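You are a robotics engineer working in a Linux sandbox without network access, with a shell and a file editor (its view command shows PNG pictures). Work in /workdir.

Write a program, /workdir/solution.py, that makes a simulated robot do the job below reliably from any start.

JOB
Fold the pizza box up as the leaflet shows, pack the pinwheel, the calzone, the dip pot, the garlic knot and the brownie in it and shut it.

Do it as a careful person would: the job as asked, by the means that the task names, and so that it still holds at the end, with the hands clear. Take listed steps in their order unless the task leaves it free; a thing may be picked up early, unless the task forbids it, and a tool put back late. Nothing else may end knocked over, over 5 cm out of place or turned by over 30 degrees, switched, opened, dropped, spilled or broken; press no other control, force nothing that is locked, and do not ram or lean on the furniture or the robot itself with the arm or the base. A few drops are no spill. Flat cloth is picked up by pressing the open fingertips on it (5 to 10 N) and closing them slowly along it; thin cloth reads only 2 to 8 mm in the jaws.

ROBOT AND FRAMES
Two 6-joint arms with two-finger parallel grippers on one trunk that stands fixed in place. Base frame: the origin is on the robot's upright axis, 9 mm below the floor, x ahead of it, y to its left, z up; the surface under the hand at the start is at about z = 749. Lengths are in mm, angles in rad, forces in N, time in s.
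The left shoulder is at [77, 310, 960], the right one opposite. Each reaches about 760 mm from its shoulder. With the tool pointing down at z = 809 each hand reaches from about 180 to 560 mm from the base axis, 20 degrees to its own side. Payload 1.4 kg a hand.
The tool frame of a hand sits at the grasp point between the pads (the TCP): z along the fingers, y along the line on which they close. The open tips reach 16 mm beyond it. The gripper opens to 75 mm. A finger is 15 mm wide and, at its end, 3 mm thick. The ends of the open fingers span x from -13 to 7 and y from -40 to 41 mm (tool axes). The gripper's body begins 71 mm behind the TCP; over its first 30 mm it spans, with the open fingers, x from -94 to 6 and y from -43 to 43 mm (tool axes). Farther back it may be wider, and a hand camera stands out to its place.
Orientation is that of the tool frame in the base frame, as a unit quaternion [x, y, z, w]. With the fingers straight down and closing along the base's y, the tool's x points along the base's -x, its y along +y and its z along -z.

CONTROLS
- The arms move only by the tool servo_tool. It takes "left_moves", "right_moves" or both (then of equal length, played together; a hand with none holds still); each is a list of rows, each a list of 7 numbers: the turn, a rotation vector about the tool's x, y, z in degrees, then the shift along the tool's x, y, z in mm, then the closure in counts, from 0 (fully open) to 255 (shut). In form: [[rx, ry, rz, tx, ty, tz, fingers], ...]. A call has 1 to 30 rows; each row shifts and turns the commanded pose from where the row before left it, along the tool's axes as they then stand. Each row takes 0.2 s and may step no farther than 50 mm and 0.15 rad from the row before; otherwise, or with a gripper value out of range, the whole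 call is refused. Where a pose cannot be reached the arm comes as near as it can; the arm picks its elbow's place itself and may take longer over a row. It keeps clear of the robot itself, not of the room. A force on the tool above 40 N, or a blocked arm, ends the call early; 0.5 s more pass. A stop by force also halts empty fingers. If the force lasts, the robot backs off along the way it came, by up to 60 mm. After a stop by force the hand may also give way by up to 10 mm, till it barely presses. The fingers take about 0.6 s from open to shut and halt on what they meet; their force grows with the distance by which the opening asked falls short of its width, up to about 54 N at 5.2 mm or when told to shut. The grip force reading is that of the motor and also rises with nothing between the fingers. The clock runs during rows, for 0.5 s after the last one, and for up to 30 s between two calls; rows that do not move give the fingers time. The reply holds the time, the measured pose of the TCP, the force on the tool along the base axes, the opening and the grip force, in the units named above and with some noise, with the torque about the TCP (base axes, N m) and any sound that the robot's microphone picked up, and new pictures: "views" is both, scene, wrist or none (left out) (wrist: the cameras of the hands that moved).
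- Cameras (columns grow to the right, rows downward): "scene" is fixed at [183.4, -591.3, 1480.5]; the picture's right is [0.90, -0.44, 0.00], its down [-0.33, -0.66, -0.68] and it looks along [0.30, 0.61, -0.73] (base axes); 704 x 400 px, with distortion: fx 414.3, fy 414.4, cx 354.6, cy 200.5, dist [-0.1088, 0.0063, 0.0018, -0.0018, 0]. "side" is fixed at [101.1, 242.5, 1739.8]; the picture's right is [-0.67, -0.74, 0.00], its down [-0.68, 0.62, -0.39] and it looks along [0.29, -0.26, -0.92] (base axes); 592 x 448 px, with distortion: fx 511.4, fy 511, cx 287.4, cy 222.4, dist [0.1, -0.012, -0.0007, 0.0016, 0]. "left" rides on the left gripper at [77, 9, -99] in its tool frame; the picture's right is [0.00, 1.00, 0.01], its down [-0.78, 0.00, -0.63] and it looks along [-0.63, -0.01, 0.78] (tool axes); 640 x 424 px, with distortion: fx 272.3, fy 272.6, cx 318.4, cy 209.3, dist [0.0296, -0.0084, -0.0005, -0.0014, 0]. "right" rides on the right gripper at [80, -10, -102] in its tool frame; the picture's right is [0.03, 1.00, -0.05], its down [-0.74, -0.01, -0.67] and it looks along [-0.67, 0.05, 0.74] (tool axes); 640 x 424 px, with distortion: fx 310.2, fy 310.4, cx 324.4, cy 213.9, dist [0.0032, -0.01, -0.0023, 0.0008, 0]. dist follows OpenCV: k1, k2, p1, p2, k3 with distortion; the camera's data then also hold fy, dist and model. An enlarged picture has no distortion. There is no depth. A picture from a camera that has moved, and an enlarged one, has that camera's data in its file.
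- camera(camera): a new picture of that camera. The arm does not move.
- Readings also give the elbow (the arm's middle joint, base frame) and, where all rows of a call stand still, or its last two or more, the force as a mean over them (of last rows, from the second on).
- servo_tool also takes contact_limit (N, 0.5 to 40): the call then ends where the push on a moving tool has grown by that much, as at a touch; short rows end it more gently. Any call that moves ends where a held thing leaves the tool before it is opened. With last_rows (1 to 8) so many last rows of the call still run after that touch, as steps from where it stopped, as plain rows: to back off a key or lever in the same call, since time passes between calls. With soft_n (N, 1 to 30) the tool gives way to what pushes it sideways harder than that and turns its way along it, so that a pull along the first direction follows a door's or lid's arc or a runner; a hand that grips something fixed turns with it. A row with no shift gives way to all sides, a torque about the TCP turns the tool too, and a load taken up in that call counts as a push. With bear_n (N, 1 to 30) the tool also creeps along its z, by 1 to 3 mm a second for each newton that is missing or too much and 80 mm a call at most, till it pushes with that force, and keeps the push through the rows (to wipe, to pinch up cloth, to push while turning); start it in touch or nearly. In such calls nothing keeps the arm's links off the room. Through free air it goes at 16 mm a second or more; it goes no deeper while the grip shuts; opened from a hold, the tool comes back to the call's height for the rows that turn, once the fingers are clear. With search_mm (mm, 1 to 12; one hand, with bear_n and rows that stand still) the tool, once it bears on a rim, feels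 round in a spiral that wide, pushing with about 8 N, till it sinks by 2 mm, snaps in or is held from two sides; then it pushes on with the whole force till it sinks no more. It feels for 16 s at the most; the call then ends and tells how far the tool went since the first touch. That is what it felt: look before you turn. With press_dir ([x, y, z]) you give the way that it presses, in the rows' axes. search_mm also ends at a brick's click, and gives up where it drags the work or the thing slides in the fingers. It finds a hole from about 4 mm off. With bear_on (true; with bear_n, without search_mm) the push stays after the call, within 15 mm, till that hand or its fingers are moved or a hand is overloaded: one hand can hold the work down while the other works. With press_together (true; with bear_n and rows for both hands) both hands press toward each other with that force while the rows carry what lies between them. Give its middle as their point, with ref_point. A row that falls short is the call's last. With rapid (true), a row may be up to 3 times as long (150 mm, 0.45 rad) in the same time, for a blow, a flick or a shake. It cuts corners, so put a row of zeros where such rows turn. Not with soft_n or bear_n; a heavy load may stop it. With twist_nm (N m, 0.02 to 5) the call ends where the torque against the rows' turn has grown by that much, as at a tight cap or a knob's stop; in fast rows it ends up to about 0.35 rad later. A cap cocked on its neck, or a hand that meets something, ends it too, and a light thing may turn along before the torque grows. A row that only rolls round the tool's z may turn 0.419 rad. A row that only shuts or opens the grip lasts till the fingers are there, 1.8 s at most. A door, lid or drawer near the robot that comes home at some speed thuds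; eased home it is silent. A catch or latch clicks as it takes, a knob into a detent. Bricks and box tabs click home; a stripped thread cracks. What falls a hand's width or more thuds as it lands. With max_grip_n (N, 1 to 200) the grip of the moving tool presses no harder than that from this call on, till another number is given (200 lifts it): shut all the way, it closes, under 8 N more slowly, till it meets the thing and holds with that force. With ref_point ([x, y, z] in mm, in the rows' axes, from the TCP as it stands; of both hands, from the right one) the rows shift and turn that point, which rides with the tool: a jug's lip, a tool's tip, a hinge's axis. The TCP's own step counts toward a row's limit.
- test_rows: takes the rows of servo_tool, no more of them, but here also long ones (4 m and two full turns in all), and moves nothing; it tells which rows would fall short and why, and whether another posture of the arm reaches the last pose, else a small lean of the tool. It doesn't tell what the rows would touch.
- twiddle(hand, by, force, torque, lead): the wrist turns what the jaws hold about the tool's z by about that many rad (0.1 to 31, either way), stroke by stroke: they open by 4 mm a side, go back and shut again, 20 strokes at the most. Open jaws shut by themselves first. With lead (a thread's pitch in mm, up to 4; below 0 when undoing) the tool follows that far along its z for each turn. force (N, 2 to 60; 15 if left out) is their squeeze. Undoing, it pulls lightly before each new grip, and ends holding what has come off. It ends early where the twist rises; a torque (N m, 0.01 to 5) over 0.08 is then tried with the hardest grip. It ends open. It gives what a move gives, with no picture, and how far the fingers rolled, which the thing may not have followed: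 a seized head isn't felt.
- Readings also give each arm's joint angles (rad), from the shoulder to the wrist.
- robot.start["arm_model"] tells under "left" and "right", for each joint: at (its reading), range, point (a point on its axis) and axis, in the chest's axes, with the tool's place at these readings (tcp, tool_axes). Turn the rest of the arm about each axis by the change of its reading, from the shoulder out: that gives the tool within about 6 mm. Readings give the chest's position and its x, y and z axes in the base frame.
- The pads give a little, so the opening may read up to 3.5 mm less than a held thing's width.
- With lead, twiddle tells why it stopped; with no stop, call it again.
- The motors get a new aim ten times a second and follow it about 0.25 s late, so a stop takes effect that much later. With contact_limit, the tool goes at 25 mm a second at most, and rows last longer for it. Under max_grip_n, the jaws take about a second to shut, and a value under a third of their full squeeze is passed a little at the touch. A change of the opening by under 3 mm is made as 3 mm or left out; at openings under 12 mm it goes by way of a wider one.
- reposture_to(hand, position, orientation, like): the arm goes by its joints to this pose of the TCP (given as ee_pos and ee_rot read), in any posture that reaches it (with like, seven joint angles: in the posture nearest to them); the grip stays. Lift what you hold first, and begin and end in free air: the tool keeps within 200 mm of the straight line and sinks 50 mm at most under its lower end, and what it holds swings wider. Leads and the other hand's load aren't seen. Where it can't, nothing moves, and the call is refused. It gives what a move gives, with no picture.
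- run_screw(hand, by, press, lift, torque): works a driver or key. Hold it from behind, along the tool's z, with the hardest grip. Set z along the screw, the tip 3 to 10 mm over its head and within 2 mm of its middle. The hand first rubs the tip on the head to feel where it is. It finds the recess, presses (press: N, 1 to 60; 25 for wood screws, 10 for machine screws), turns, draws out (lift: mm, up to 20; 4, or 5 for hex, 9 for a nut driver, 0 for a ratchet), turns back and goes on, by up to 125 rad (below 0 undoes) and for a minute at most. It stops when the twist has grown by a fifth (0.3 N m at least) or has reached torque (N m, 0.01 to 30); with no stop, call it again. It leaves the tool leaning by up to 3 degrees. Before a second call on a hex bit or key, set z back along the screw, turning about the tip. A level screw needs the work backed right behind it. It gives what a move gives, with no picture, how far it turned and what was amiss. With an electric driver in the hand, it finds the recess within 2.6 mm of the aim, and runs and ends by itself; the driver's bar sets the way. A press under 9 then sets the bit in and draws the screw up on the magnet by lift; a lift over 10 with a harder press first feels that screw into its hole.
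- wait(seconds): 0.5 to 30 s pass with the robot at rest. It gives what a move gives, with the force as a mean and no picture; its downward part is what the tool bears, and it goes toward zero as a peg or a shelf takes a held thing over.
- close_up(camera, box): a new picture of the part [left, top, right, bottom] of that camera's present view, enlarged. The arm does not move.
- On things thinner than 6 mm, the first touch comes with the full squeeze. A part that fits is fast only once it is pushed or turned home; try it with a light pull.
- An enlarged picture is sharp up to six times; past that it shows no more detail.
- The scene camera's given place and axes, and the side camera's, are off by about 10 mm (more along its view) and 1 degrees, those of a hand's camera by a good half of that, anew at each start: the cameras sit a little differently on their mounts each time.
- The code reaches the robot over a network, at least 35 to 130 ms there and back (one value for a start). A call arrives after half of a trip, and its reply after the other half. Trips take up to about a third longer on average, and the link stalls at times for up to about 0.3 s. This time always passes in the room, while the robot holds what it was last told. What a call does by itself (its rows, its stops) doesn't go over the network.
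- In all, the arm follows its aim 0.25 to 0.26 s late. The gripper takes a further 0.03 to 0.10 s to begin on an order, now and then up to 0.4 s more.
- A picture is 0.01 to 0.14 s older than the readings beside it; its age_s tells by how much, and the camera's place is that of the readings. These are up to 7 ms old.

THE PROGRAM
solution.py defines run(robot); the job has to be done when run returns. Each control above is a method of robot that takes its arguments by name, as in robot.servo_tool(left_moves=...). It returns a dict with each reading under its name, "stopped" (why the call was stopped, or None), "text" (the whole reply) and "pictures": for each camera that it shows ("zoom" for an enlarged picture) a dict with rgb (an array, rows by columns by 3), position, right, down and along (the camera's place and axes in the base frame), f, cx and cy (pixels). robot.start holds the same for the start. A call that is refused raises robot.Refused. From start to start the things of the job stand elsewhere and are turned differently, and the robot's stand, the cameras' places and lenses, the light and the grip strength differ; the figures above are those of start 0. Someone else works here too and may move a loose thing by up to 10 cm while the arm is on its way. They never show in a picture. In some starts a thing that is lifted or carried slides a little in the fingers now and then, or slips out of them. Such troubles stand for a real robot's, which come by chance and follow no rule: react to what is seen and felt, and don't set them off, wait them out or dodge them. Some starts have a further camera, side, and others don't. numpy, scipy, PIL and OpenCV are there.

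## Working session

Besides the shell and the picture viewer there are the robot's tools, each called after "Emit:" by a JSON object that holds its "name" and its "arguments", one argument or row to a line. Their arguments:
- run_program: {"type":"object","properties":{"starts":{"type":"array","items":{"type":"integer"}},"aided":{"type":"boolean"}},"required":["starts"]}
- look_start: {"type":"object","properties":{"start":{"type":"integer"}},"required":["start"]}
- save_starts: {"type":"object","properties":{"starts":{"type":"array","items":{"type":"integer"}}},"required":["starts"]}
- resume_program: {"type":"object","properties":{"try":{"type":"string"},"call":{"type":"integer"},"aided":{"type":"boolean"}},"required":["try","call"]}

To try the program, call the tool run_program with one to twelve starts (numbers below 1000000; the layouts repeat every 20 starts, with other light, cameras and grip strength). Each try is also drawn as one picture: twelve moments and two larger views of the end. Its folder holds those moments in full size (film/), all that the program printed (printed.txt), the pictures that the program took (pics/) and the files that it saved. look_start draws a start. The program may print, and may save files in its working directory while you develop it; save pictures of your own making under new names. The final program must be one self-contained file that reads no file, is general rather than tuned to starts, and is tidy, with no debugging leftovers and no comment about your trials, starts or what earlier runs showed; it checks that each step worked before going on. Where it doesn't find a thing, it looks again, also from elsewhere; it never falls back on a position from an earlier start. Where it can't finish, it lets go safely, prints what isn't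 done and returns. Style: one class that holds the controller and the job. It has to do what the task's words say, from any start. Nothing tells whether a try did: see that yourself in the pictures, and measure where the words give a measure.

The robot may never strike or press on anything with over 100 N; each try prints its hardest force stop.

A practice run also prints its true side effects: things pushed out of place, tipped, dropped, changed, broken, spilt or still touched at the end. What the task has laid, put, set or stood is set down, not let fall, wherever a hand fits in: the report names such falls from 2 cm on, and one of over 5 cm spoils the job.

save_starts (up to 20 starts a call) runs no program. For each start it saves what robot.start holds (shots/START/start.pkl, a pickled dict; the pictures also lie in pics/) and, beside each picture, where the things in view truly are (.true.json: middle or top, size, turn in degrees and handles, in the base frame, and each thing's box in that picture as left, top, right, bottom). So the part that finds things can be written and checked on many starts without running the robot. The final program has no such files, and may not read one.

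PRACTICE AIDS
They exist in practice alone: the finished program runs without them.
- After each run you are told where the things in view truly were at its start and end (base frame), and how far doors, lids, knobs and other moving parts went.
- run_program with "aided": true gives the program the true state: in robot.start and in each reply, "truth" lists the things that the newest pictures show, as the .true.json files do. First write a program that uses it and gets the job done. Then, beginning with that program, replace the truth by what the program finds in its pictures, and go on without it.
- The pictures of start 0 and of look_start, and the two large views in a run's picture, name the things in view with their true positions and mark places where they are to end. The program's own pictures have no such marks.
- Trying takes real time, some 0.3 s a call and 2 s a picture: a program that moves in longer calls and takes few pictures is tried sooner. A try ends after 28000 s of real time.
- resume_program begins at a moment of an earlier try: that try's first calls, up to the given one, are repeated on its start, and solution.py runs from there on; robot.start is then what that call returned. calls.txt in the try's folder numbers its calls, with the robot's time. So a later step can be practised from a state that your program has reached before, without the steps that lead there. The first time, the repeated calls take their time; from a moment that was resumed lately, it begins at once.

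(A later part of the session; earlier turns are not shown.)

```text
truly, at the end (base frame, mm): pizza box middle [416.0, -399.0, 732.0], turned -6.0 degrees; pinwheel middle [571.0, -43.0, 744.0], turned 19.0 degrees; pizza box inside top [416.0, -398.0, 734.0], turned -6.0 degrees; calzone middle [571.0, 26.0, 746.0], turned 27.0 degrees; dip pot middle [601.0, 94.0, 745.0], turned -81.0 degrees; garlic knot middle [547.0, -187.0, 747.0], turned 153.0 degrees; brownie middle [571.0, -125.0, 745.0], turned 122.0 degrees; pizza box wall top middle [407.0, -497.0, 784.0], turned to 82.2 degrees (shut 90.0, open 0.0); pizza box left front ear middle [339.0, -491.0, 758.0], turned to 89.6 degrees (shut 90.0, open 0.0); pizza box inner wall middle [407.0, -494.0, 759.0], turned to 96.9 degrees (shut 90.0, open 0.0); pizza box front wall middle [406.0, -501.0, 758.0], turned to 89.5 degrees (shut 90.0, open 0.0); pizza box left side middle [320.0, -390.0, 758.0], turned to 89.0 degrees (shut 90.0, open 0.0); pizza box right front ear middle [474.0, -504.0, 758.0], turned to 89.6 degrees (shut 90.0, open 0.0); pizza box right side middle [513.0, -409.0, 758.0], turned to 88.9 degrees (shut 90.0, open 0.0); pizza box left back ear middle [358.0, -292.0, 758.0], turned to 84.1 degrees (shut 90.0, open 0.0); pizza box right back ear middle [494.0, -305.0, 758.0], turned to 83.5 degrees (shut 90.0, open 0.0)
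truly, parts that move: pizza box back wall turns from 90 (shut) to 0 (open) degrees: -0 at the start, -2 to 35.6 on the way, 29.8 at the end; pizza box right back ear turns from 90 (shut) to 0 (open) degrees: 0 at the start, -43.9 to 147.9 on the way, 83.5 at the end; pizza box lid turns from 90 (shut) to 0 (open) degrees: 0 at the start, -2.8 to 28.2 on the way, 8 at the end; pizza box right lid wing turns from 90 (shut) to 0 (open) degrees: 0 at the start, 0 to 0.5 on the way, 0.4 at the end; pizza box left back ear turns from 90 (shut) to 0 (open) degrees: 0 at the start, -69.9 to 161 on the way, 84.1 at the end; pizza box front wall turns from 90 (shut) to 0 (open) degrees: -0 at the start, -0.3 to 90.6 on the way, 89.5 at the end; pizza box right side turns from 90 (shut) to 0 (open) degrees: 0 at the start, 0 to 150.5 on the way, 88.9 at the end; pizza box wall top turns from 90 (shut) to 0 (open) degrees: -0 at the start, -0.1 to 97.8 on the way, 82.2 at the end
Could not fold the lid: the near wing does not stay folded
Could not fold the lid: the near wing does not stay folded
Not done: fold the lid, pack the food, shut the box, level the front wall

start 64: the program ran to its end; ended at 1678 s after 1488 calls; force stops 0; side effects: none; picture: runs/076_start64/film.png
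truly, at the start (base frame, mm): pizza box middle [344.0, -75.0, 744.0], turned 3.0 degrees; pinwheel middle [575.0, 39.0, 755.0], turned 5.0 degrees; pizza box inside top [344.0, -73.0, 745.0], turned 3.0 degrees; calzone middle [559.0, -47.0, 757.0], turned -98.0 degrees; dip pot middle [587.0, -143.0, 757.0], turned -87.0 degrees; garlic knot middle [561.0, -227.0, 758.0], turned -171.0 degrees; brownie middle [565.0, -312.0, 758.0], turned -118.0 degrees; pizza box wall top middle [352.0, -231.0, 744.0], turned to -0.0 degrees (shut 90.0, open 0.0); pizza box front wall middle [351.0, -202.0, 744.0], turned to -0.0 degrees (shut 90.0, open 0.0); pizza box back wall middle [338.0, 53.0, 744.0], turned to -0.0 degrees (shut 90.0, open 0.0); pizza box inner wall middle [354.0, -259.0, 744.0], turned to 0.0 degrees (shut 90.0, open 0.0); pizza box lid middle [331.0, 174.0, 744.0], turned to -0.0 degrees (shut 90.0, open 0.0); pizza box left front ear middle [229.0, -208.0, 744.0], turned to -0.0 degrees (shut 90.0, open 0.0); pizza box left back ear middle [216.0, 46.0, 744.0], turned to 0.0 degrees (shut 90.0, open 0.0); pizza box left lid wing middle [219.0, 172.0, 744.0], turned to 0.0 degrees (shut 90.0, open 0.0); pizza box right back ear middle [460.0, 58.0, 744.0], turned to 0.0 degrees (shut 90.0, open 0.0)
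truly, at the end (base frame, mm): pizza box middle [347.0, -232.0, 744.0], turned -7.0 degrees; pinwheel middle [304.0, -178.0, 755.0], turned -48.0 degrees; pizza box inside top [347.0, -230.0, 745.0], turned -7.0 degrees; calzone middle [395.0, -275.0, 756.0], turned -110.0 degrees; dip pot middle [404.0, -190.0, 756.0], turned -97.0 degrees; garlic knot middle [282.0, -278.0, 757.0], turned -35.0 degrees; brownie middle [333.0, -235.0, 757.0], turned -157.0 degrees; pizza box wall top middle [335.0, -330.0, 795.0], turned to 89.7 degrees (shut 90.0, open 0.0); pizza box left front ear middle [268.0, -322.0, 769.0], turned to 89.6 degrees (shut 90.0, open 0.0); pizza box front wall middle [335.0, -333.0, 770.0], turned to 89.5 degrees (shut 90.0, open 0.0); pizza box inner wall middle [335.0, -326.0, 770.0], turned to 90.7 degrees (shut 90.0, open 0.0); pizza box lid flap middle [336.0, -323.0, 768.0], turned to 86.2 degrees (shut 90.0, open 0.0); pizza box right front ear middle [402.0, -337.0, 770.0], turned to 89.6 degrees (shut 90.0, open 0.0); pizza box lid middle [347.0, -226.0, 792.0], turned to 92.5 degrees (shut 90.0, open 0.0); pizza box left side middle [251.0, -221.0, 770.0], turned to 90.0 degrees (shut 90.0, open 0.0); pizza box left lid wing middle [255.0, -218.0, 772.0], turned to 89.9 degrees (shut 90.0, open 0.0)
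truly, parts that move: pizza box wall top turns from 90 (shut) to 0 (open) degrees: -0 at the start, -0 to 98.5 on the way, 89.7 at the end; pizza box front wall turns from 90 (shut) to 0 (open) degrees: -0 at the start, -0.2 to 90.5 on the way, 89.5 at the end; pizza box back wall turns from 90 (shut) to 0 (open) degrees: -0 at the start, -1.3 to 90.4 on the way, 89.3 at the end; pizza box inner wall turns from 90 (shut) to 0 (open) degrees: 0 at the start, 0 to 106.1 on the way, 90.7 at the end; pizza box lid turns from 90 (shut) to 0 (open) degrees: -0 at the start, -3.8 to 92.5 on the way, 92.5 at the end; pizza box left front ear turns from 90 (shut) to 0 (open) degrees: -0 at the start, -30.8 to 156.4 on the way, 89.6 at the end; pizza box left back ear turns from 90 (shut) to 0 (open) degrees: 0 at the start, -30.8 to 156.6 on the way, 89.6 at the end; pizza box left lid wing turns from 90 (shut) to 0 (open) degrees: 0 at the start, -1.4 to 154.5 on the way, 89.9 at the end
The box is folded, packed and shut.

start 65: the program ran to its end; ended at 1820 s after 1604 calls; force stops 0; side effects: none; picture: runs/076_start65/film.png
truly, at the start (base frame, mm): pizza box middle [319.0, -13.0, 743.0], turned 2.0 degrees; pinwheel middle [537.0, 182.0, 755.0], turned -94.0 degrees; pizza box inside top [319.0, -11.0, 745.0], turned 2.0 degrees; calzone middle [544.0, 102.0, 758.0], turned 160.0 degrees; dip pot middle [545.0, -138.0, 756.0], turned 140.0 degrees; garlic knot middle [526.0, -40.0, 759.0], turned 19.0 degrees; brownie middle [557.0, 39.0, 758.0], turned 166.0 degrees; pizza box front wall middle [324.0, -140.0, 743.0], turned to -0.0 degrees (shut 90.0, open 0.0); pizza box wall top middle [326.0, -169.0, 743.0], turned to -0.0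 degrees (shut 90.0, open 0.0); pizza box back wall middle [314.0, 114.0, 743.0], turned to -0.0 degrees (shut 90.0, open 0.0); pizza box inner wall middle [327.0, -197.0, 743.0], turned to 0.0 degrees (shut 90.0, open 0.0); pizza box lid middle [309.0, 236.0, 743.0], turned to 0.0 degrees (shut 90.0, open 0.0); pizza box right back ear middle [436.0, 119.0, 743.0], turned to 0.0 degrees (shut 90.0, open 0.0); pizza box right lid wing middle [421.0, 244.0, 743.0], turned to 0.0 degrees (shut 90.0, open 0.0); pizza box left front ear middle [203.0, -145.0, 743.0], turned to -0.0 degrees (shut 90.0, open 0.0); pizza box right front ear middle [446.0, -135.0, 743.0], turned to -0.0 degrees (shut 90.0, open 0.0)
truly, at the end (base frame, mm): pizza box middle [364.0, -139.0, 743.0], turned 9.0 degrees; pinwheel middle [304.0, -90.0, 755.0], turned -6.0 degrees; pizza box inside top [363.0, -137.0, 745.0], turned 9.0 degrees; calzone middle [403.0, -83.0, 757.0], turned -148.0 degrees; dip pot middle [314.0, -195.0, 755.0], turned -80.0 degrees; garlic knot middle [430.0, -173.0, 758.0], turned 52.0 degrees; brownie middle [376.0, -165.0, 757.0], turned 83.0 degrees; pizza box left front ear middle [312.0, -246.0, 769.0], turned to 89.6 degrees (shut 90.0, open 0.0)
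truly, parts that move: pizza box front wall turns from 90 (shut) to 0 (open) degrees: -0 at the start, -0.3 to 90.6 on the way, 89.5 at the end; pizza box wall top turns from 90 (shut) to 0 (open) degrees: -0 at the start, -0 to 98.4 on the way, 84.4 at the end; pizza box back wall turns from 90 (shut) to 0 (open) degrees: -0 at the start, -0.9 to 90.5 on the way, 87.7 at the end; pizza box inner wall turns from 90 (shut) to 0 (open) degrees: 0 at the start, 0 to 105.6 on the way, 94.7 at the end; pizza box lid turns from 90 (shut) to 0 (open) degrees: 0 at the start, -2.5 to 94.2 on the way, 94.2 at the end; pizza box right back ear turns from 90 (shut) to 0 (open) degrees: 0 at the start, -25.7 to 157.9 on the way, 90.4 at the end; pizza box right lid wing turns from 90 (shut) to 0 (open) degrees: 0 at the start, 0 to 153.5 on the way, 89.3 at the end; pizza box left front ear turns from 90 (shut) to 0 (open) degrees: -0 at the start, -28.4 to 162.4 on the way, 89.6 at the end
The box is folded, packed and shut.

start 66: the program ran to its end; ended at 1872 s after 1673 calls; force stops 1, the hardest at 40 N; side effects: none; picture: runs/076_start66/film.png
truly, at the start (base frame, mm): pizza box middle [322.0, -16.0, 748.0], turned 9.0 degrees; pinwheel middle [603.0, -59.0, 760.0], turned -176.0 degrees; pizza box inside top [322.0, -14.0, 749.0], turned 9.0 degrees; calzone middle [522.0, 191.0, 762.0], turned 177.0 degrees; dip pot middle [556.0, 117.0, 761.0], turned -125.0 degrees; garlic knot middle [558.0, 48.0, 762.0], turned -120.0 degrees; brownie middle [524.0, 278.0, 761.0], turned -74.0 degrees; pizza box left side middle [201.0, -36.0, 748.0], turned to 0.0 degrees (shut 90.0, open 0.0); pizza box front wall middle [343.0, -141.0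, 748.0], turned to -0.0 degrees (shut 90.0, open 0.0); pizza box left front ear middle [222.0, -162.0, 748.0], turned to -0.0 degrees (shut 90.0, open 0.0); pizza box wall top middle [348.0, -170.0, 748.0], turned to -0.0 degrees (shut 90.0, open 0.0); pizza box inner wall middle [352.0, -198.0, 748.0], turned to 0.0 degrees (shut 90.0, open 0.0); pizza box lid flap middle [261.0, 346.0, 748.0], turned to 0.0 degrees (shut 90.0, open 0.0); pizza box right side middle [442.0, 4.0, 748.0], turned to 0.0 degrees (shut 90.0, open 0.0); pizza box left back ear middle [181.0, 89.0, 748.0], turned to 0.0 degrees (shut 90.0, open 0.0); pizza box back wall middle [301.0, 110.0, 748.0], turned to -0.0 degrees (shut 90.0, open 0.0)
truly, at the end (base frame, mm): pizza box middle [360.0, -118.0, 748.0], turned 10.0 degrees; pinwheel middle [401.0, -52.0, 759.0], turned -113.0 degrees; pizza box inside top [360.0, -116.0, 749.0], turned 10.0 degrees; calzone middle [309.0, -73.0, 761.0], turned 174.0 degrees; dip pot middle [323.0, -170.0, 760.0], turned -146.0 degrees; garlic knot middle [410.0, -152.0, 761.0], turned -94.0 degrees; brownie middle [367.0, -116.0, 760.0], turned -34.0 degrees; pizza box left front ear middle [312.0, -227.0, 773.0], turned to 89.6 degrees (shut 90.0, open 0.0)
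truly, parts that move: pizza box left side turns from 90 (shut) to 0 (open) degrees: 0 at the start, 0 to 147.1 on the way, 90.8 at the end; pizza box front wall turns from 90 (shut) to 0 (open) degrees: -0 at the start, -0 to 90.5 on the way, 89.4 at the end; pizza box left front ear turns from 90 (shut) to 0 (open) degrees: -0 at the start, -29.2 to 160.6 on the way, 89.6 at the end; pizza box wall top turns from 90 (shut) to 0 (open) degrees: -0 at the start, -0 to 98.6 on the way, 87.3 at the end; pizza box inner wall turns from 90 (shut) to 0 (open) degrees: 0 at the start, 0 to 106.7 on the way, 91.9 at the end; pizza box lid flap turns from 90 (shut) to 0 (open) degrees: 0 at the start, -17.9 to 117 on the way, 85.8 at the end; pizza box right side turns from 90 (shut) to 0 (open) degrees: 0 at the start, 0 to 146.9 on the way, 89.5 at the end; pizza box left back ear turns from 90 (shut) to 0 (open) degrees: 0 at the start, -29.1 to 155.5 on the way, 89.5 at the end
The box is folded, packed and shut.

start 67: the program ran to its end; ended at 1691 s after 1541 calls; force stops 0; side effects: none; picture: runs/076_start67/film.png
truly, at the start (base frame, mm): pizza box middle [386.0, -83.0, 740.0], turned 7.0 degrees; pinwheel middle [600.0, 184.0, 751.0], turned -176.0 degrees; pizza box inside top [386.0, -82.0, 741.0], turned 7.0 degrees; calzone middle [612.0, 118.0, 755.0], turned 172.0 degrees; dip pot middle [587.0, -102.0, 753.0], turned -140.0 degrees; garlic knot middle [599.0, -34.0, 755.0], turned -100.0 degrees; brownie middle [594.0, 47.0, 754.0], turned 64.0 degrees; pizza box left lid wing middle [243.0, 153.0, 740.0], turned to 0.0 degrees (shut 90.0, open 0.0); pizza box lid middle [355.0, 164.0, 740.0], turned to 0.0 degrees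 (shut 90.0, open 0.0); pizza box back wall middle [370.0, 43.0, 740.0], turned to -0.0 degrees (shut 90.0, open 0.0); pizza box left back ear middle [249.0, 27.0, 740.0], turned to 0.0 degrees (shut 90.0, open 0.0); pizza box lid flap middle [340.0, 280.0, 740.0], turned to 0.0 degrees (shut 90.0, open 0.0); pizza box right lid wing middle [466.0, 181.0, 740.0], turned to 0.0 degrees (shut 90.0, open 0.0); pizza box right back ear middle [491.0, 58.0, 740.0], turned to 0.0 degrees (shut 90.0, open 0.0); pizza box left side middle [265.0, -99.0, 740.0], turned to 0.0 degrees (shut 90.0, open 0.0); pizza box left front ear middle [281.0, -225.0, 740.0], turned to -0.0 degrees (shut 90.0, open 0.0)
truly, at the end (base frame, mm): pizza box middle [362.0, -134.0, 740.0], turned 10.0 degrees; pinwheel middle [400.0, -71.0, 750.0], turned -63.0 degrees; pizza box inside top [362.0, -132.0, 741.0], turned 10.0 degrees; calzone middle [322.0, -189.0, 754.0], turned 161.0 degrees; dip pot middle [422.0, -172.0, 752.0], turned -139.0 degrees; garlic knot middle [301.0, -86.0, 754.0], turned 25.0 degrees; brownie middle [367.0, -127.0, 753.0], turned -20.0 degrees; dinner fork middle [393.0, -661.0, 711.0], turned 0.0 degrees; pizza box left front ear middle [314.0, -243.0, 764.0], turned to 89.6 degrees (shut 90.0, open 0.0); pizza box wall top middle [380.0, -231.0, 791.0], turned to 89.0 degrees (shut 90.0, open 0.0); dinner fork middle [393.0, -715.0, 711.0], turned -1.0 degrees; pizza box front wall middle [381.0, -234.0, 765.0], turned to 89.5 degrees (shut 90.0, open 0.0); pizza box inner wall middle [379.0, -228.0, 766.0], turned to 91.5 degrees (shut 90.0, open 0.0); pizza box lid flap middle [378.0, -223.0, 763.0], turned to 83.9 degrees (shut 90.0, open 0.0); dinner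 fork middle [392.0, -769.0, 711.0], turned 0.0 degrees; island left top drawer middle [470.0, -798.0, 760.0], slid to 43.7 (shut 0.0, open 472.0)
truly, parts that move: pizza box left lid wing turns from 90 (shut) to 0 (open) degrees: 0 at the start, 0 to 155.4 on the way, 90 at the end; pizza box lid turns from 90 (shut) to 0 (open) degrees: 0 at the start, -2.4 to 94.3 on the way, 94.3 at the end; pizza box back wall turns from 90 (shut) to 0 (open) degrees: -0 at the start, -1.1 to 90.5 on the way, 87.6 at the end; pizza box left back ear turns from 90 (shut) to 0 (open) degrees: 0 at the start, -48.8 to 156.2 on the way, 89.5 at the end; pizza box lid flap turns from 90 (shut) to 0 (open) degrees: 0 at the start, -19.2 to 117.1 on the way, 83.9 at the end; pizza box right lid wing turns from 90 (shut) to 0 (open) degrees: 0 at the start, 0 to 154.8 on the way, 89.4 at the end; pizza box right back ear turns from 90 (shut) to 0 (open) degrees: 0 at the start, -50.8 to 157.7 on the way, 89.5 at the end; pizza box left side turns from 90 (shut) to 0 (open) degrees: 0 at the start, 0 to 151.9 on the way, 91.2 at the end
The box is folded, packed and shut.

start 68: the program ran to its end; ended at 1863 s after 1706 calls; force stops 0; side effects: none; picture: runs/076_start68/film.png
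truly, at the start (base frame, mm): pizza box middle [290.0, -203.0, 733.0], turned -6.0 degrees; pinwheel middle [522.0, -76.0, 745.0], turned 143.0 degrees; pizza box inside top [290.0, -202.0, 735.0], turned -6.0 degrees; calzone middle [550.0, 113.0, 748.0], turned -36.0 degrees; dip pot middle [543.0, 41.0, 746.0], turned 141.0 degrees; garlic knot middle [513.0, -22.0, 747.0], turned -26.0 degrees; brownie middle [537.0, 228.0, 747.0], turned -3.0 degrees; pizza box right side middle [411.0, -216.0, 733.0], turned to 0.0 degrees (shut 90.0, open 0.0); pizza box right back ear middle [424.0, -90.0, 733.0], turned to 0.0 degrees (shut 90.0, open 0.0); pizza box back wall middle [303.0, -77.0, 733.0], turned to -0.0 degrees (shut 90.0, open 0.0); pizza box right front ear middle [398.0, -343.0, 733.0], turned to -0.0 degrees (shut 90.0, open 0.0); pizza box front wall middle [276.0, -330.0, 733.0], turned to -0.0 degrees (shut 90.0, open 0.0); pizza box left side middle [168.0, -190.0, 733.0], turned to 0.0 degrees (shut 90.0, open 0.0); pizza box wall top middle [273.0, -359.0, 733.0], turned to -0.0 degrees (shut 90.0, open 0.0); pizza box left back ear middle [182.0, -64.0, 733.0], turned to 0.0 degrees (shut 90.0, open 0.0); pizza box lid middle [316.0, 45.0, 733.0], turned to 0.0 degrees (shut 90.0, open 0.0)
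truly, at the end (base frame, mm): pizza box middle [340.0, -159.0, 733.0], turned -2.0 degrees; pinwheel middle [290.0, -101.0, 744.0], turned 175.0 degrees; pizza box inside top [340.0, -158.0, 735.0], turned -2.0 degrees; calzone middle [390.0, -109.0, 747.0], turned -48.0 degrees; dip pot middle [292.0, -199.0, 745.0], turned 152.0 degrees; garlic knot middle [398.0, -205.0, 746.0], turned -17.0 degrees; brownie middle [338.0, -135.0, 746.0], turned 103.0 degrees; pizza box wall top middle [337.0, -258.0, 784.0], turned to 90.3 degrees (shut 90.0, open 0.0); pizza box left front ear middle [270.0, -256.0, 759.0], turned to 89.6 degrees (shut 90.0, open 0.0); pizza box front wall middle [337.0, -261.0, 759.0], turned to 89.4 degrees (shut 90.0, open 0.0); pizza box inner wall middle [337.0, -254.0, 759.0], turned to 89.2 degrees (shut 90.0, open 0.0); pizza box lid flap middle [337.0, -250.0, 759.0], turned to 85.9 degrees (shut 90.0, open 0.0); pizza box right front ear middle [404.0, -260.0, 759.0], turned to 89.6 degrees (shut 90.0, open 0.0); pizza box left side middle [244.0, -156.0, 759.0], turned to 89.4 degrees (shut 90.0, open 0.0); pizza box left lid wing middle [248.0, -152.0, 762.0], turned to 89.7 degrees (shut 90.0, open 0.0); pizza box lid middle [341.0, -152.0, 782.0], turned to 93.6 degrees (shut 90.0, open 0.0)
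truly, parts that move: pizza box right side turns from 90 (shut) to 0 (open) degrees: 0 at the start, 0 to 144.9 on the way, 88.9 at the end; pizza box right back ear turns from 90 (shut) to 0 (open) degrees: 0 at the start, -23.2 to 153.4 on the way, 89.5 at the end; pizza box back wall turns from 90 (shut) to 0 (open) degrees: -0 at the start, -0.9 to 90.4 on the way, 87.6 at the end; pizza box right front ear turns from 90 (shut) to 0 (open) degrees: -0 at the start, -23.3 to 155.9 on the way, 89.6 at the end; pizza box front wall turns from 90 (shut) to 0 (open) degrees: -0 at the start, -0 to 90.6 on the way, 89.4 at the end; pizza box left side turns from 90 (shut) to 0 (open) degrees: 0 at the start, 0 to 146.7 on the way, 89.4 at the end; pizza box wall top turns from 90 (shut) to 0 (open) degrees: -0 at the start, -0 to 97.6 on the way, 90.3 at the end; pizza box left back ear turns from 90 (shut) to 0 (open) degrees: 0 at the start, -27.9 to 154 on the way, 89.4 at the end
The box is folded, packed and shut.

start 69: the program ran to its end; ended at 1815 s after 1664 calls; force stops 0; side effects: none; picture: runs/076_start69/film.png
truly, at the start (base frame, mm): pizza box middle [328.0, -105.0, 750.0], turned -16.0 degrees; pinwheel middle [569.0, 94.0, 762.0], turned -86.0 degrees; pizza box inside top [328.0, -103.0, 751.0], turned -16.0 degrees; calzone middle [565.0, 13.0, 764.0], turned 128.0 degrees; dip pot middle [566.0, -71.0, 763.0], turned 17.0 degrees; garlic knot middle [534.0, -223.0, 765.0], turned 0.0 degrees; brownie middle [553.0, -143.0, 763.0], turned 127.0 degrees; pizza box left lid wing middle [289.0, 169.0, 750.0], turned to 0.0 degrees (shut 90.0, open 0.0); pizza box left back ear middle [245.0, 51.0, 750.0], turned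 to 0.0 degrees (shut 90.0, open 0.0); pizza box lid middle [396.0, 135.0, 750.0], turned to 0.0 degrees (shut 90.0, open 0.0); pizza box back wall middle [363.0, 18.0, 750.0], turned to -0.0 degrees (shut 90.0, open 0.0); pizza box front wall middle [293.0, -227.0, 750.0], turned to -0.0 degrees (shut 90.0, open 0.0); pizza box wall top middle [285.0, -255.0, 750.0], turned to -0.0 degrees (shut 90.0, open 0.0); pizza box inner wall middle [277.0, -282.0, 750.0], turned to 0.0 degrees (shut 90.0, open 0.0); pizza box right front ear middle [410.0, -261.0, 750.0], turned to -0.0 degrees (shut 90.0, open 0.0); pizza box right side middle [445.0, -138.0, 750.0], turned to 0.0 degrees (shut 90.0, open 0.0)
truly, at the end (base frame, mm): pizza box middle [338.0, -162.0, 750.0], turned 1.0 degrees; pinwheel middle [289.0, -209.0, 761.0], turned -115.0 degrees; pizza box inside top [338.0, -160.0, 751.0], turned 1.0 degrees; calzone middle [285.0, -110.0, 763.0], turned 64.0 degrees; dip pot middle [395.0, -201.0, 762.0], turned -40.0 degrees; garlic knot middle [379.0, -102.0, 764.0], turned 180.0 degrees; brownie middle [341.0, -160.0, 762.0], turned 31.0 degrees; pizza box wall top middle [339.0, -260.0, 801.0], turned to 85.6 degrees (shut 90.0, open 0.0); pizza box left front ear middle [272.0, -261.0, 775.0], turned to 89.6 degrees (shut 90.0, open 0.0); pizza box front wall middle [339.0, -263.0, 775.0], turned to 89.5 degrees (shut 90.0, open 0.0); pizza box inner wall middle [339.0, -256.0, 776.0], turned to 93.5 degrees (shut 90.0, open 0.0); pizza box lid flap middle [339.0, -252.0, 777.0], turned to 86.6 degrees (shut 90.0, open 0.0); pizza box right front ear middle [406.0, -259.0, 775.0], turned to 89.6 degrees (shut 90.0, open 0.0); pizza box left side middle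 [242.0, -162.0, 775.0], turned to 90.0 degrees (shut 90.0, open 0.0); pizza box left lid wing middle [246.0, -159.0, 779.0], turned to 89.0 degrees (shut 90.0, open 0.0); pizza box lid middle [338.0, -154.0, 800.0], turned to 93.1 degrees (shut 90.0, open 0.0)
truly, parts that move: pizza box left lid wing turns from 90 (shut) to 0 (open) degrees: 0 at the start, 0 to 153.9 on the way, 89 at the end; pizza box left back ear turns from 90 (shut) to 0 (open) degrees: 0 at the start, -50.8 to 153.4 on the way, 89.5 at the end; pizza box lid turns from 90 (shut) to 0 (open) degrees: 0 at the start, -2.5 to 93.1 on the way, 93.1 at the end; pizza box back wall turns from 90 (shut) to 0 (open) degrees: -0 at the start, -0.9 to 90.4 on the way, 87.5 at the end; pizza box front wall turns from 90 (shut) to 0 (open) degrees: -0 at the start, -0 to 90.6 on the way, 89.5 at the end; pizza box wall top turns from 90 (shut) to 0 (open) degrees: -0 at the start, -0.1 to 98.4 on the way, 85.6 at the end; pizza box inner wall turns from 90 (shut) to 0 (open) degrees: 0 at the start, 0 to 111.3 on the way, 93.5 at the end; pizza box right front ear turns from 90 (shut) to 0 (open) degrees: -0 at the start, -27.9 to 157.5 on the way, 89.6 at the end
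The box is folded, packed and shut.

start 70: the program ran to its end; ended at 1740 s after 1563 calls; force stops 0; side effects: none; picture: runs/076_start70/film.png
truly, at the start (base frame, mm): pizza box middle [437.0, -101.0, 738.0], turned 6.0 degrees; pinwheel middle [641.0, 40.0, 749.0], turned 118.0 degrees; pizza box inside top [437.0, -99.0, 739.0], turned 6.0 degrees; calzone middle [637.0, 119.0, 751.0], turned -124.0 degrees; dip pot middle [636.0, -41.0, 751.0], turned 35.0 degrees; garlic knot middle [662.0, -129.0, 751.0], turned 130.0 degrees; brownie middle [594.0, 212.0, 750.0], turned -63.0 degrees; pizza box left front ear middle [330.0, -241.0, 738.0], turned to -0.0 degrees (shut 90.0, open 0.0); pizza box left side middle [315.0, -115.0, 738.0], turned to 0.0 degrees (shut 90.0, open 0.0); pizza box front wall middle [451.0, -228.0, 738.0], turned to -0.0 degrees (shut 90.0, open 0.0); pizza box wall top middle [454.0, -256.0, 738.0], turned to -0.0 degrees (shut 90.0, open 0.0); pizza box inner wall middle [457.0, -285.0, 738.0], turned to 0.0 degrees (shut 90.0, open 0.0); pizza box left back ear middle [302.0, 11.0, 738.0], turned to 0.0 degrees (shut 90.0, open 0.0); pizza box right front ear middle [572.0, -214.0, 738.0], turned to -0.0 degrees (shut 90.0, open 0.0); pizza box back wall middle [423.0, 25.0, 738.0], turned to -0.0 degrees (shut 90.0, open 0.0); pizza box right side middle [558.0, -88.0, 738.0], turned to 0.0 degrees (shut 90.0, open 0.0)
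truly, at the end (base frame, mm): pizza box middle [378.0, -116.0, 738.0], turned 9.0 degrees; pinwheel middle [426.0, -49.0, 749.0], turned 134.0 degrees; pizza box inside top [377.0, -114.0, 739.0], turned 9.0 degrees; calzone middle [427.0, -144.0, 751.0], turned 125.0 degrees; dip pot middle [312.0, -62.0, 750.0], turned 146.0 degrees; garlic knot middle [337.0, -170.0, 750.0], turned -115.0 degrees; brownie middle [354.0, -102.0, 749.0], turned -171.0 degrees; pizza box left front ear middle [326.0, -223.0, 763.0], turned to 89.6 degrees (shut 90.0, open 0.0); pizza box wall top middle [392.0, -213.0, 789.0], turned to 86.1 degrees (shut 90.0, open 0.0); pizza box front wall middle [393.0, -217.0, 763.0], turned to 89.4 degrees (shut 90.0, open 0.0); pizza box inner wall middle [392.0, -210.0, 764.0], turned to 93.1 degrees (shut 90.0, open 0.0); pizza box lid flap middle [391.0, -206.0, 761.0], turned to 86.5 degrees (shut 90.0, open 0.0)
truly, parts that move: pizza box left front ear turns from 90 (shut) to 0 (open) degrees: -0 at the start, -17.1 to 159.2 on the way, 89.6 at the end; pizza box left side turns from 90 (shut) to 0 (open) degrees: 0 at the start, 0 to 142.3 on the way, 89.5 at the end; pizza box front wall turns from 90 (shut) to 0 (open) degrees: -0 at the start, -0 to 90.5 on the way, 89.4 at the end; pizza box wall top turns from 90 (shut) to 0 (open) degrees: -0 at the start, -0 to 97.8 on the way, 86.1 at the end; pizza box inner wall turns from 90 (shut) to 0 (open) degrees: 0 at the start, 0 to 103.5 on the way, 93.1 at the end; pizza box left back ear turns from 90 (shut) to 0 (open) degrees: 0 at the start, -17.1 to 157.7 on the way, 89.5 at the end; pizza box right front ear turns from 90 (shut) to 0 (open) degrees: -0 at the start, -27.9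 to 149.8 on the way, 89.6 at the end; pizza box back wall turns from 90 (shut) to 0 (open) degrees: -0 at the start, -1 to 90.5 on the way, 88.5 at the end
The box is folded, packed and shut.

start 71: the program ran to its end; ended at 1852 s after 1639 calls; force stops 0; side effects: none; picture: runs/076_start71/film.png
truly, at the start (base frame, mm): pizza box middle [371.0, -123.0, 739.0], turned -12.0 degrees; pinwheel middle [600.0, -138.0, 752.0], turned -144.0 degrees; pizza box inside top [371.0, -122.0, 741.0], turned -12.0 degrees; calzone middle [628.0, -80.0, 752.0], turned -29.0 degrees; dip pot middle [645.0, -12.0, 753.0], turned -134.0 degrees; garlic knot middle [596.0, -296.0, 754.0], turned -2.0 degrees; brownie middle [611.0, -204.0, 752.0], turned 30.0 degrees; pizza box front wall middle [344.0, -248.0, 739.0], turned to -0.0 degrees (shut 90.0, open 0.0); pizza box wall top middle [338.0, -276.0, 739.0], turned to -0.0 degrees (shut 90.0, open 0.0); pizza box inner wall middle [332.0, -304.0, 739.0], turned to 0.0 degrees (shut 90.0, open 0.0); pizza box left front ear middle [224.0, -222.0, 739.0], turned to -0.0 degrees (shut 90.0, open 0.0); pizza box right front ear middle [463.0, -274.0, 739.0], turned to -0.0 degrees (shut 90.0, open 0.0); pizza box left side middle [251.0, -98.0, 739.0], turned to 0.0 degrees (shut 90.0, open 0.0); pizza box right side middle [490.0, -149.0, 739.0], turned to 0.0 degrees (shut 90.0, open 0.0); pizza box lid flap middle [448.0, 235.0, 739.0], turned to 0.0 degrees (shut 90.0, open 0.0); pizza box left lid wing middle [315.0, 147.0, 739.0], turned to 0.0 degrees (shut 90.0, open 0.0)
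truly, at the end (base frame, mm): pizza box middle [340.0, -216.0, 739.0], turned -9.0 degrees; pinwheel middle [398.0, -171.0, 751.0], turned -169.0 degrees; pizza box inside top [340.0, -214.0, 741.0], turned -9.0 degrees; calzone middle [311.0, -156.0, 751.0], turned 8.0 degrees; dip pot middle [382.0, -267.0, 752.0], turned 168.0 degrees; garlic knot middle [283.0, -259.0, 753.0], turned -94.0 degrees; brownie middle [336.0, -219.0, 751.0], turned -100.0 degrees; pizza box wall top middle [324.0, -313.0, 790.0], turned to 89.2 degrees (shut 90.0, open 0.0); pizza box left front ear middle [258.0, -302.0, 764.0], turned to 89.6 degrees (shut 90.0, open 0.0); pizza box front wall middle [324.0, -316.0, 765.0], turned to 89.5 degrees (shut 90.0, open 0.0); pizza box inner wall middle [325.0, -310.0, 765.0], turned to 91.3 degrees (shut 90.0, open 0.0); pizza box lid flap middle [325.0, -305.0, 762.0], turned to 83.9 degrees (shut 90.0, open 0.0); pizza box right front ear middle [391.0, -323.0, 765.0], turned to 89.6 degrees (shut 90.0, open 0.0); pizza box lid middle [341.0, -209.0, 787.0], turned to 94.3 degrees (shut 90.0, open 0.0); pizza box left side middle [244.0, -201.0, 765.0], turned to 90.4 degrees (shut 90.0, open 0.0); pizza box left lid wing middle [249.0, -197.0, 766.0], turned to 89.3 degrees (shut 90.0, open 0.0)
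truly, parts that move: pizza box front wall turns from 90 (shut) to 0 (open) degrees: -0 at the start, -0 to 90.6 on the way, 89.5 at the end; pizza box wall top turns from 90 (shut) to 0 (open) degrees: -0 at the start, -0.1 to 98.3 on the way, 89.2 at the end; pizza box inner wall turns from 90 (shut) to 0 (open) degrees: 0 at the start, 0 to 110.2 on the way, 91.3 at the end; pizza box left front ear turns from 90 (shut) to 0 (open) degrees: -0 at the start, -74.8 to 152.2 on the way, 89.6 at the end; pizza box right front ear turns from 90 (shut) to 0 (open) degrees: -0 at the start, -20.9 to 156.3 on the way, 89.6 at the end; pizza box left side turns from 90 (shut) to 0 (open) degrees: 0 at the start, 0 to 159.9 on the way, 90.4 at the end; pizza box right side turns from 90 (shut) to 0 (open) degrees: 0 at the start, 0 to 143.6 on the way, 89.6 at the end; pizza box lid flap turns from 90 (shut) to 0 (open) degrees: 0 at the start, -19.1 to 117.4 on the way, 83.9 at the end
The box is folded, packed and shut.
```

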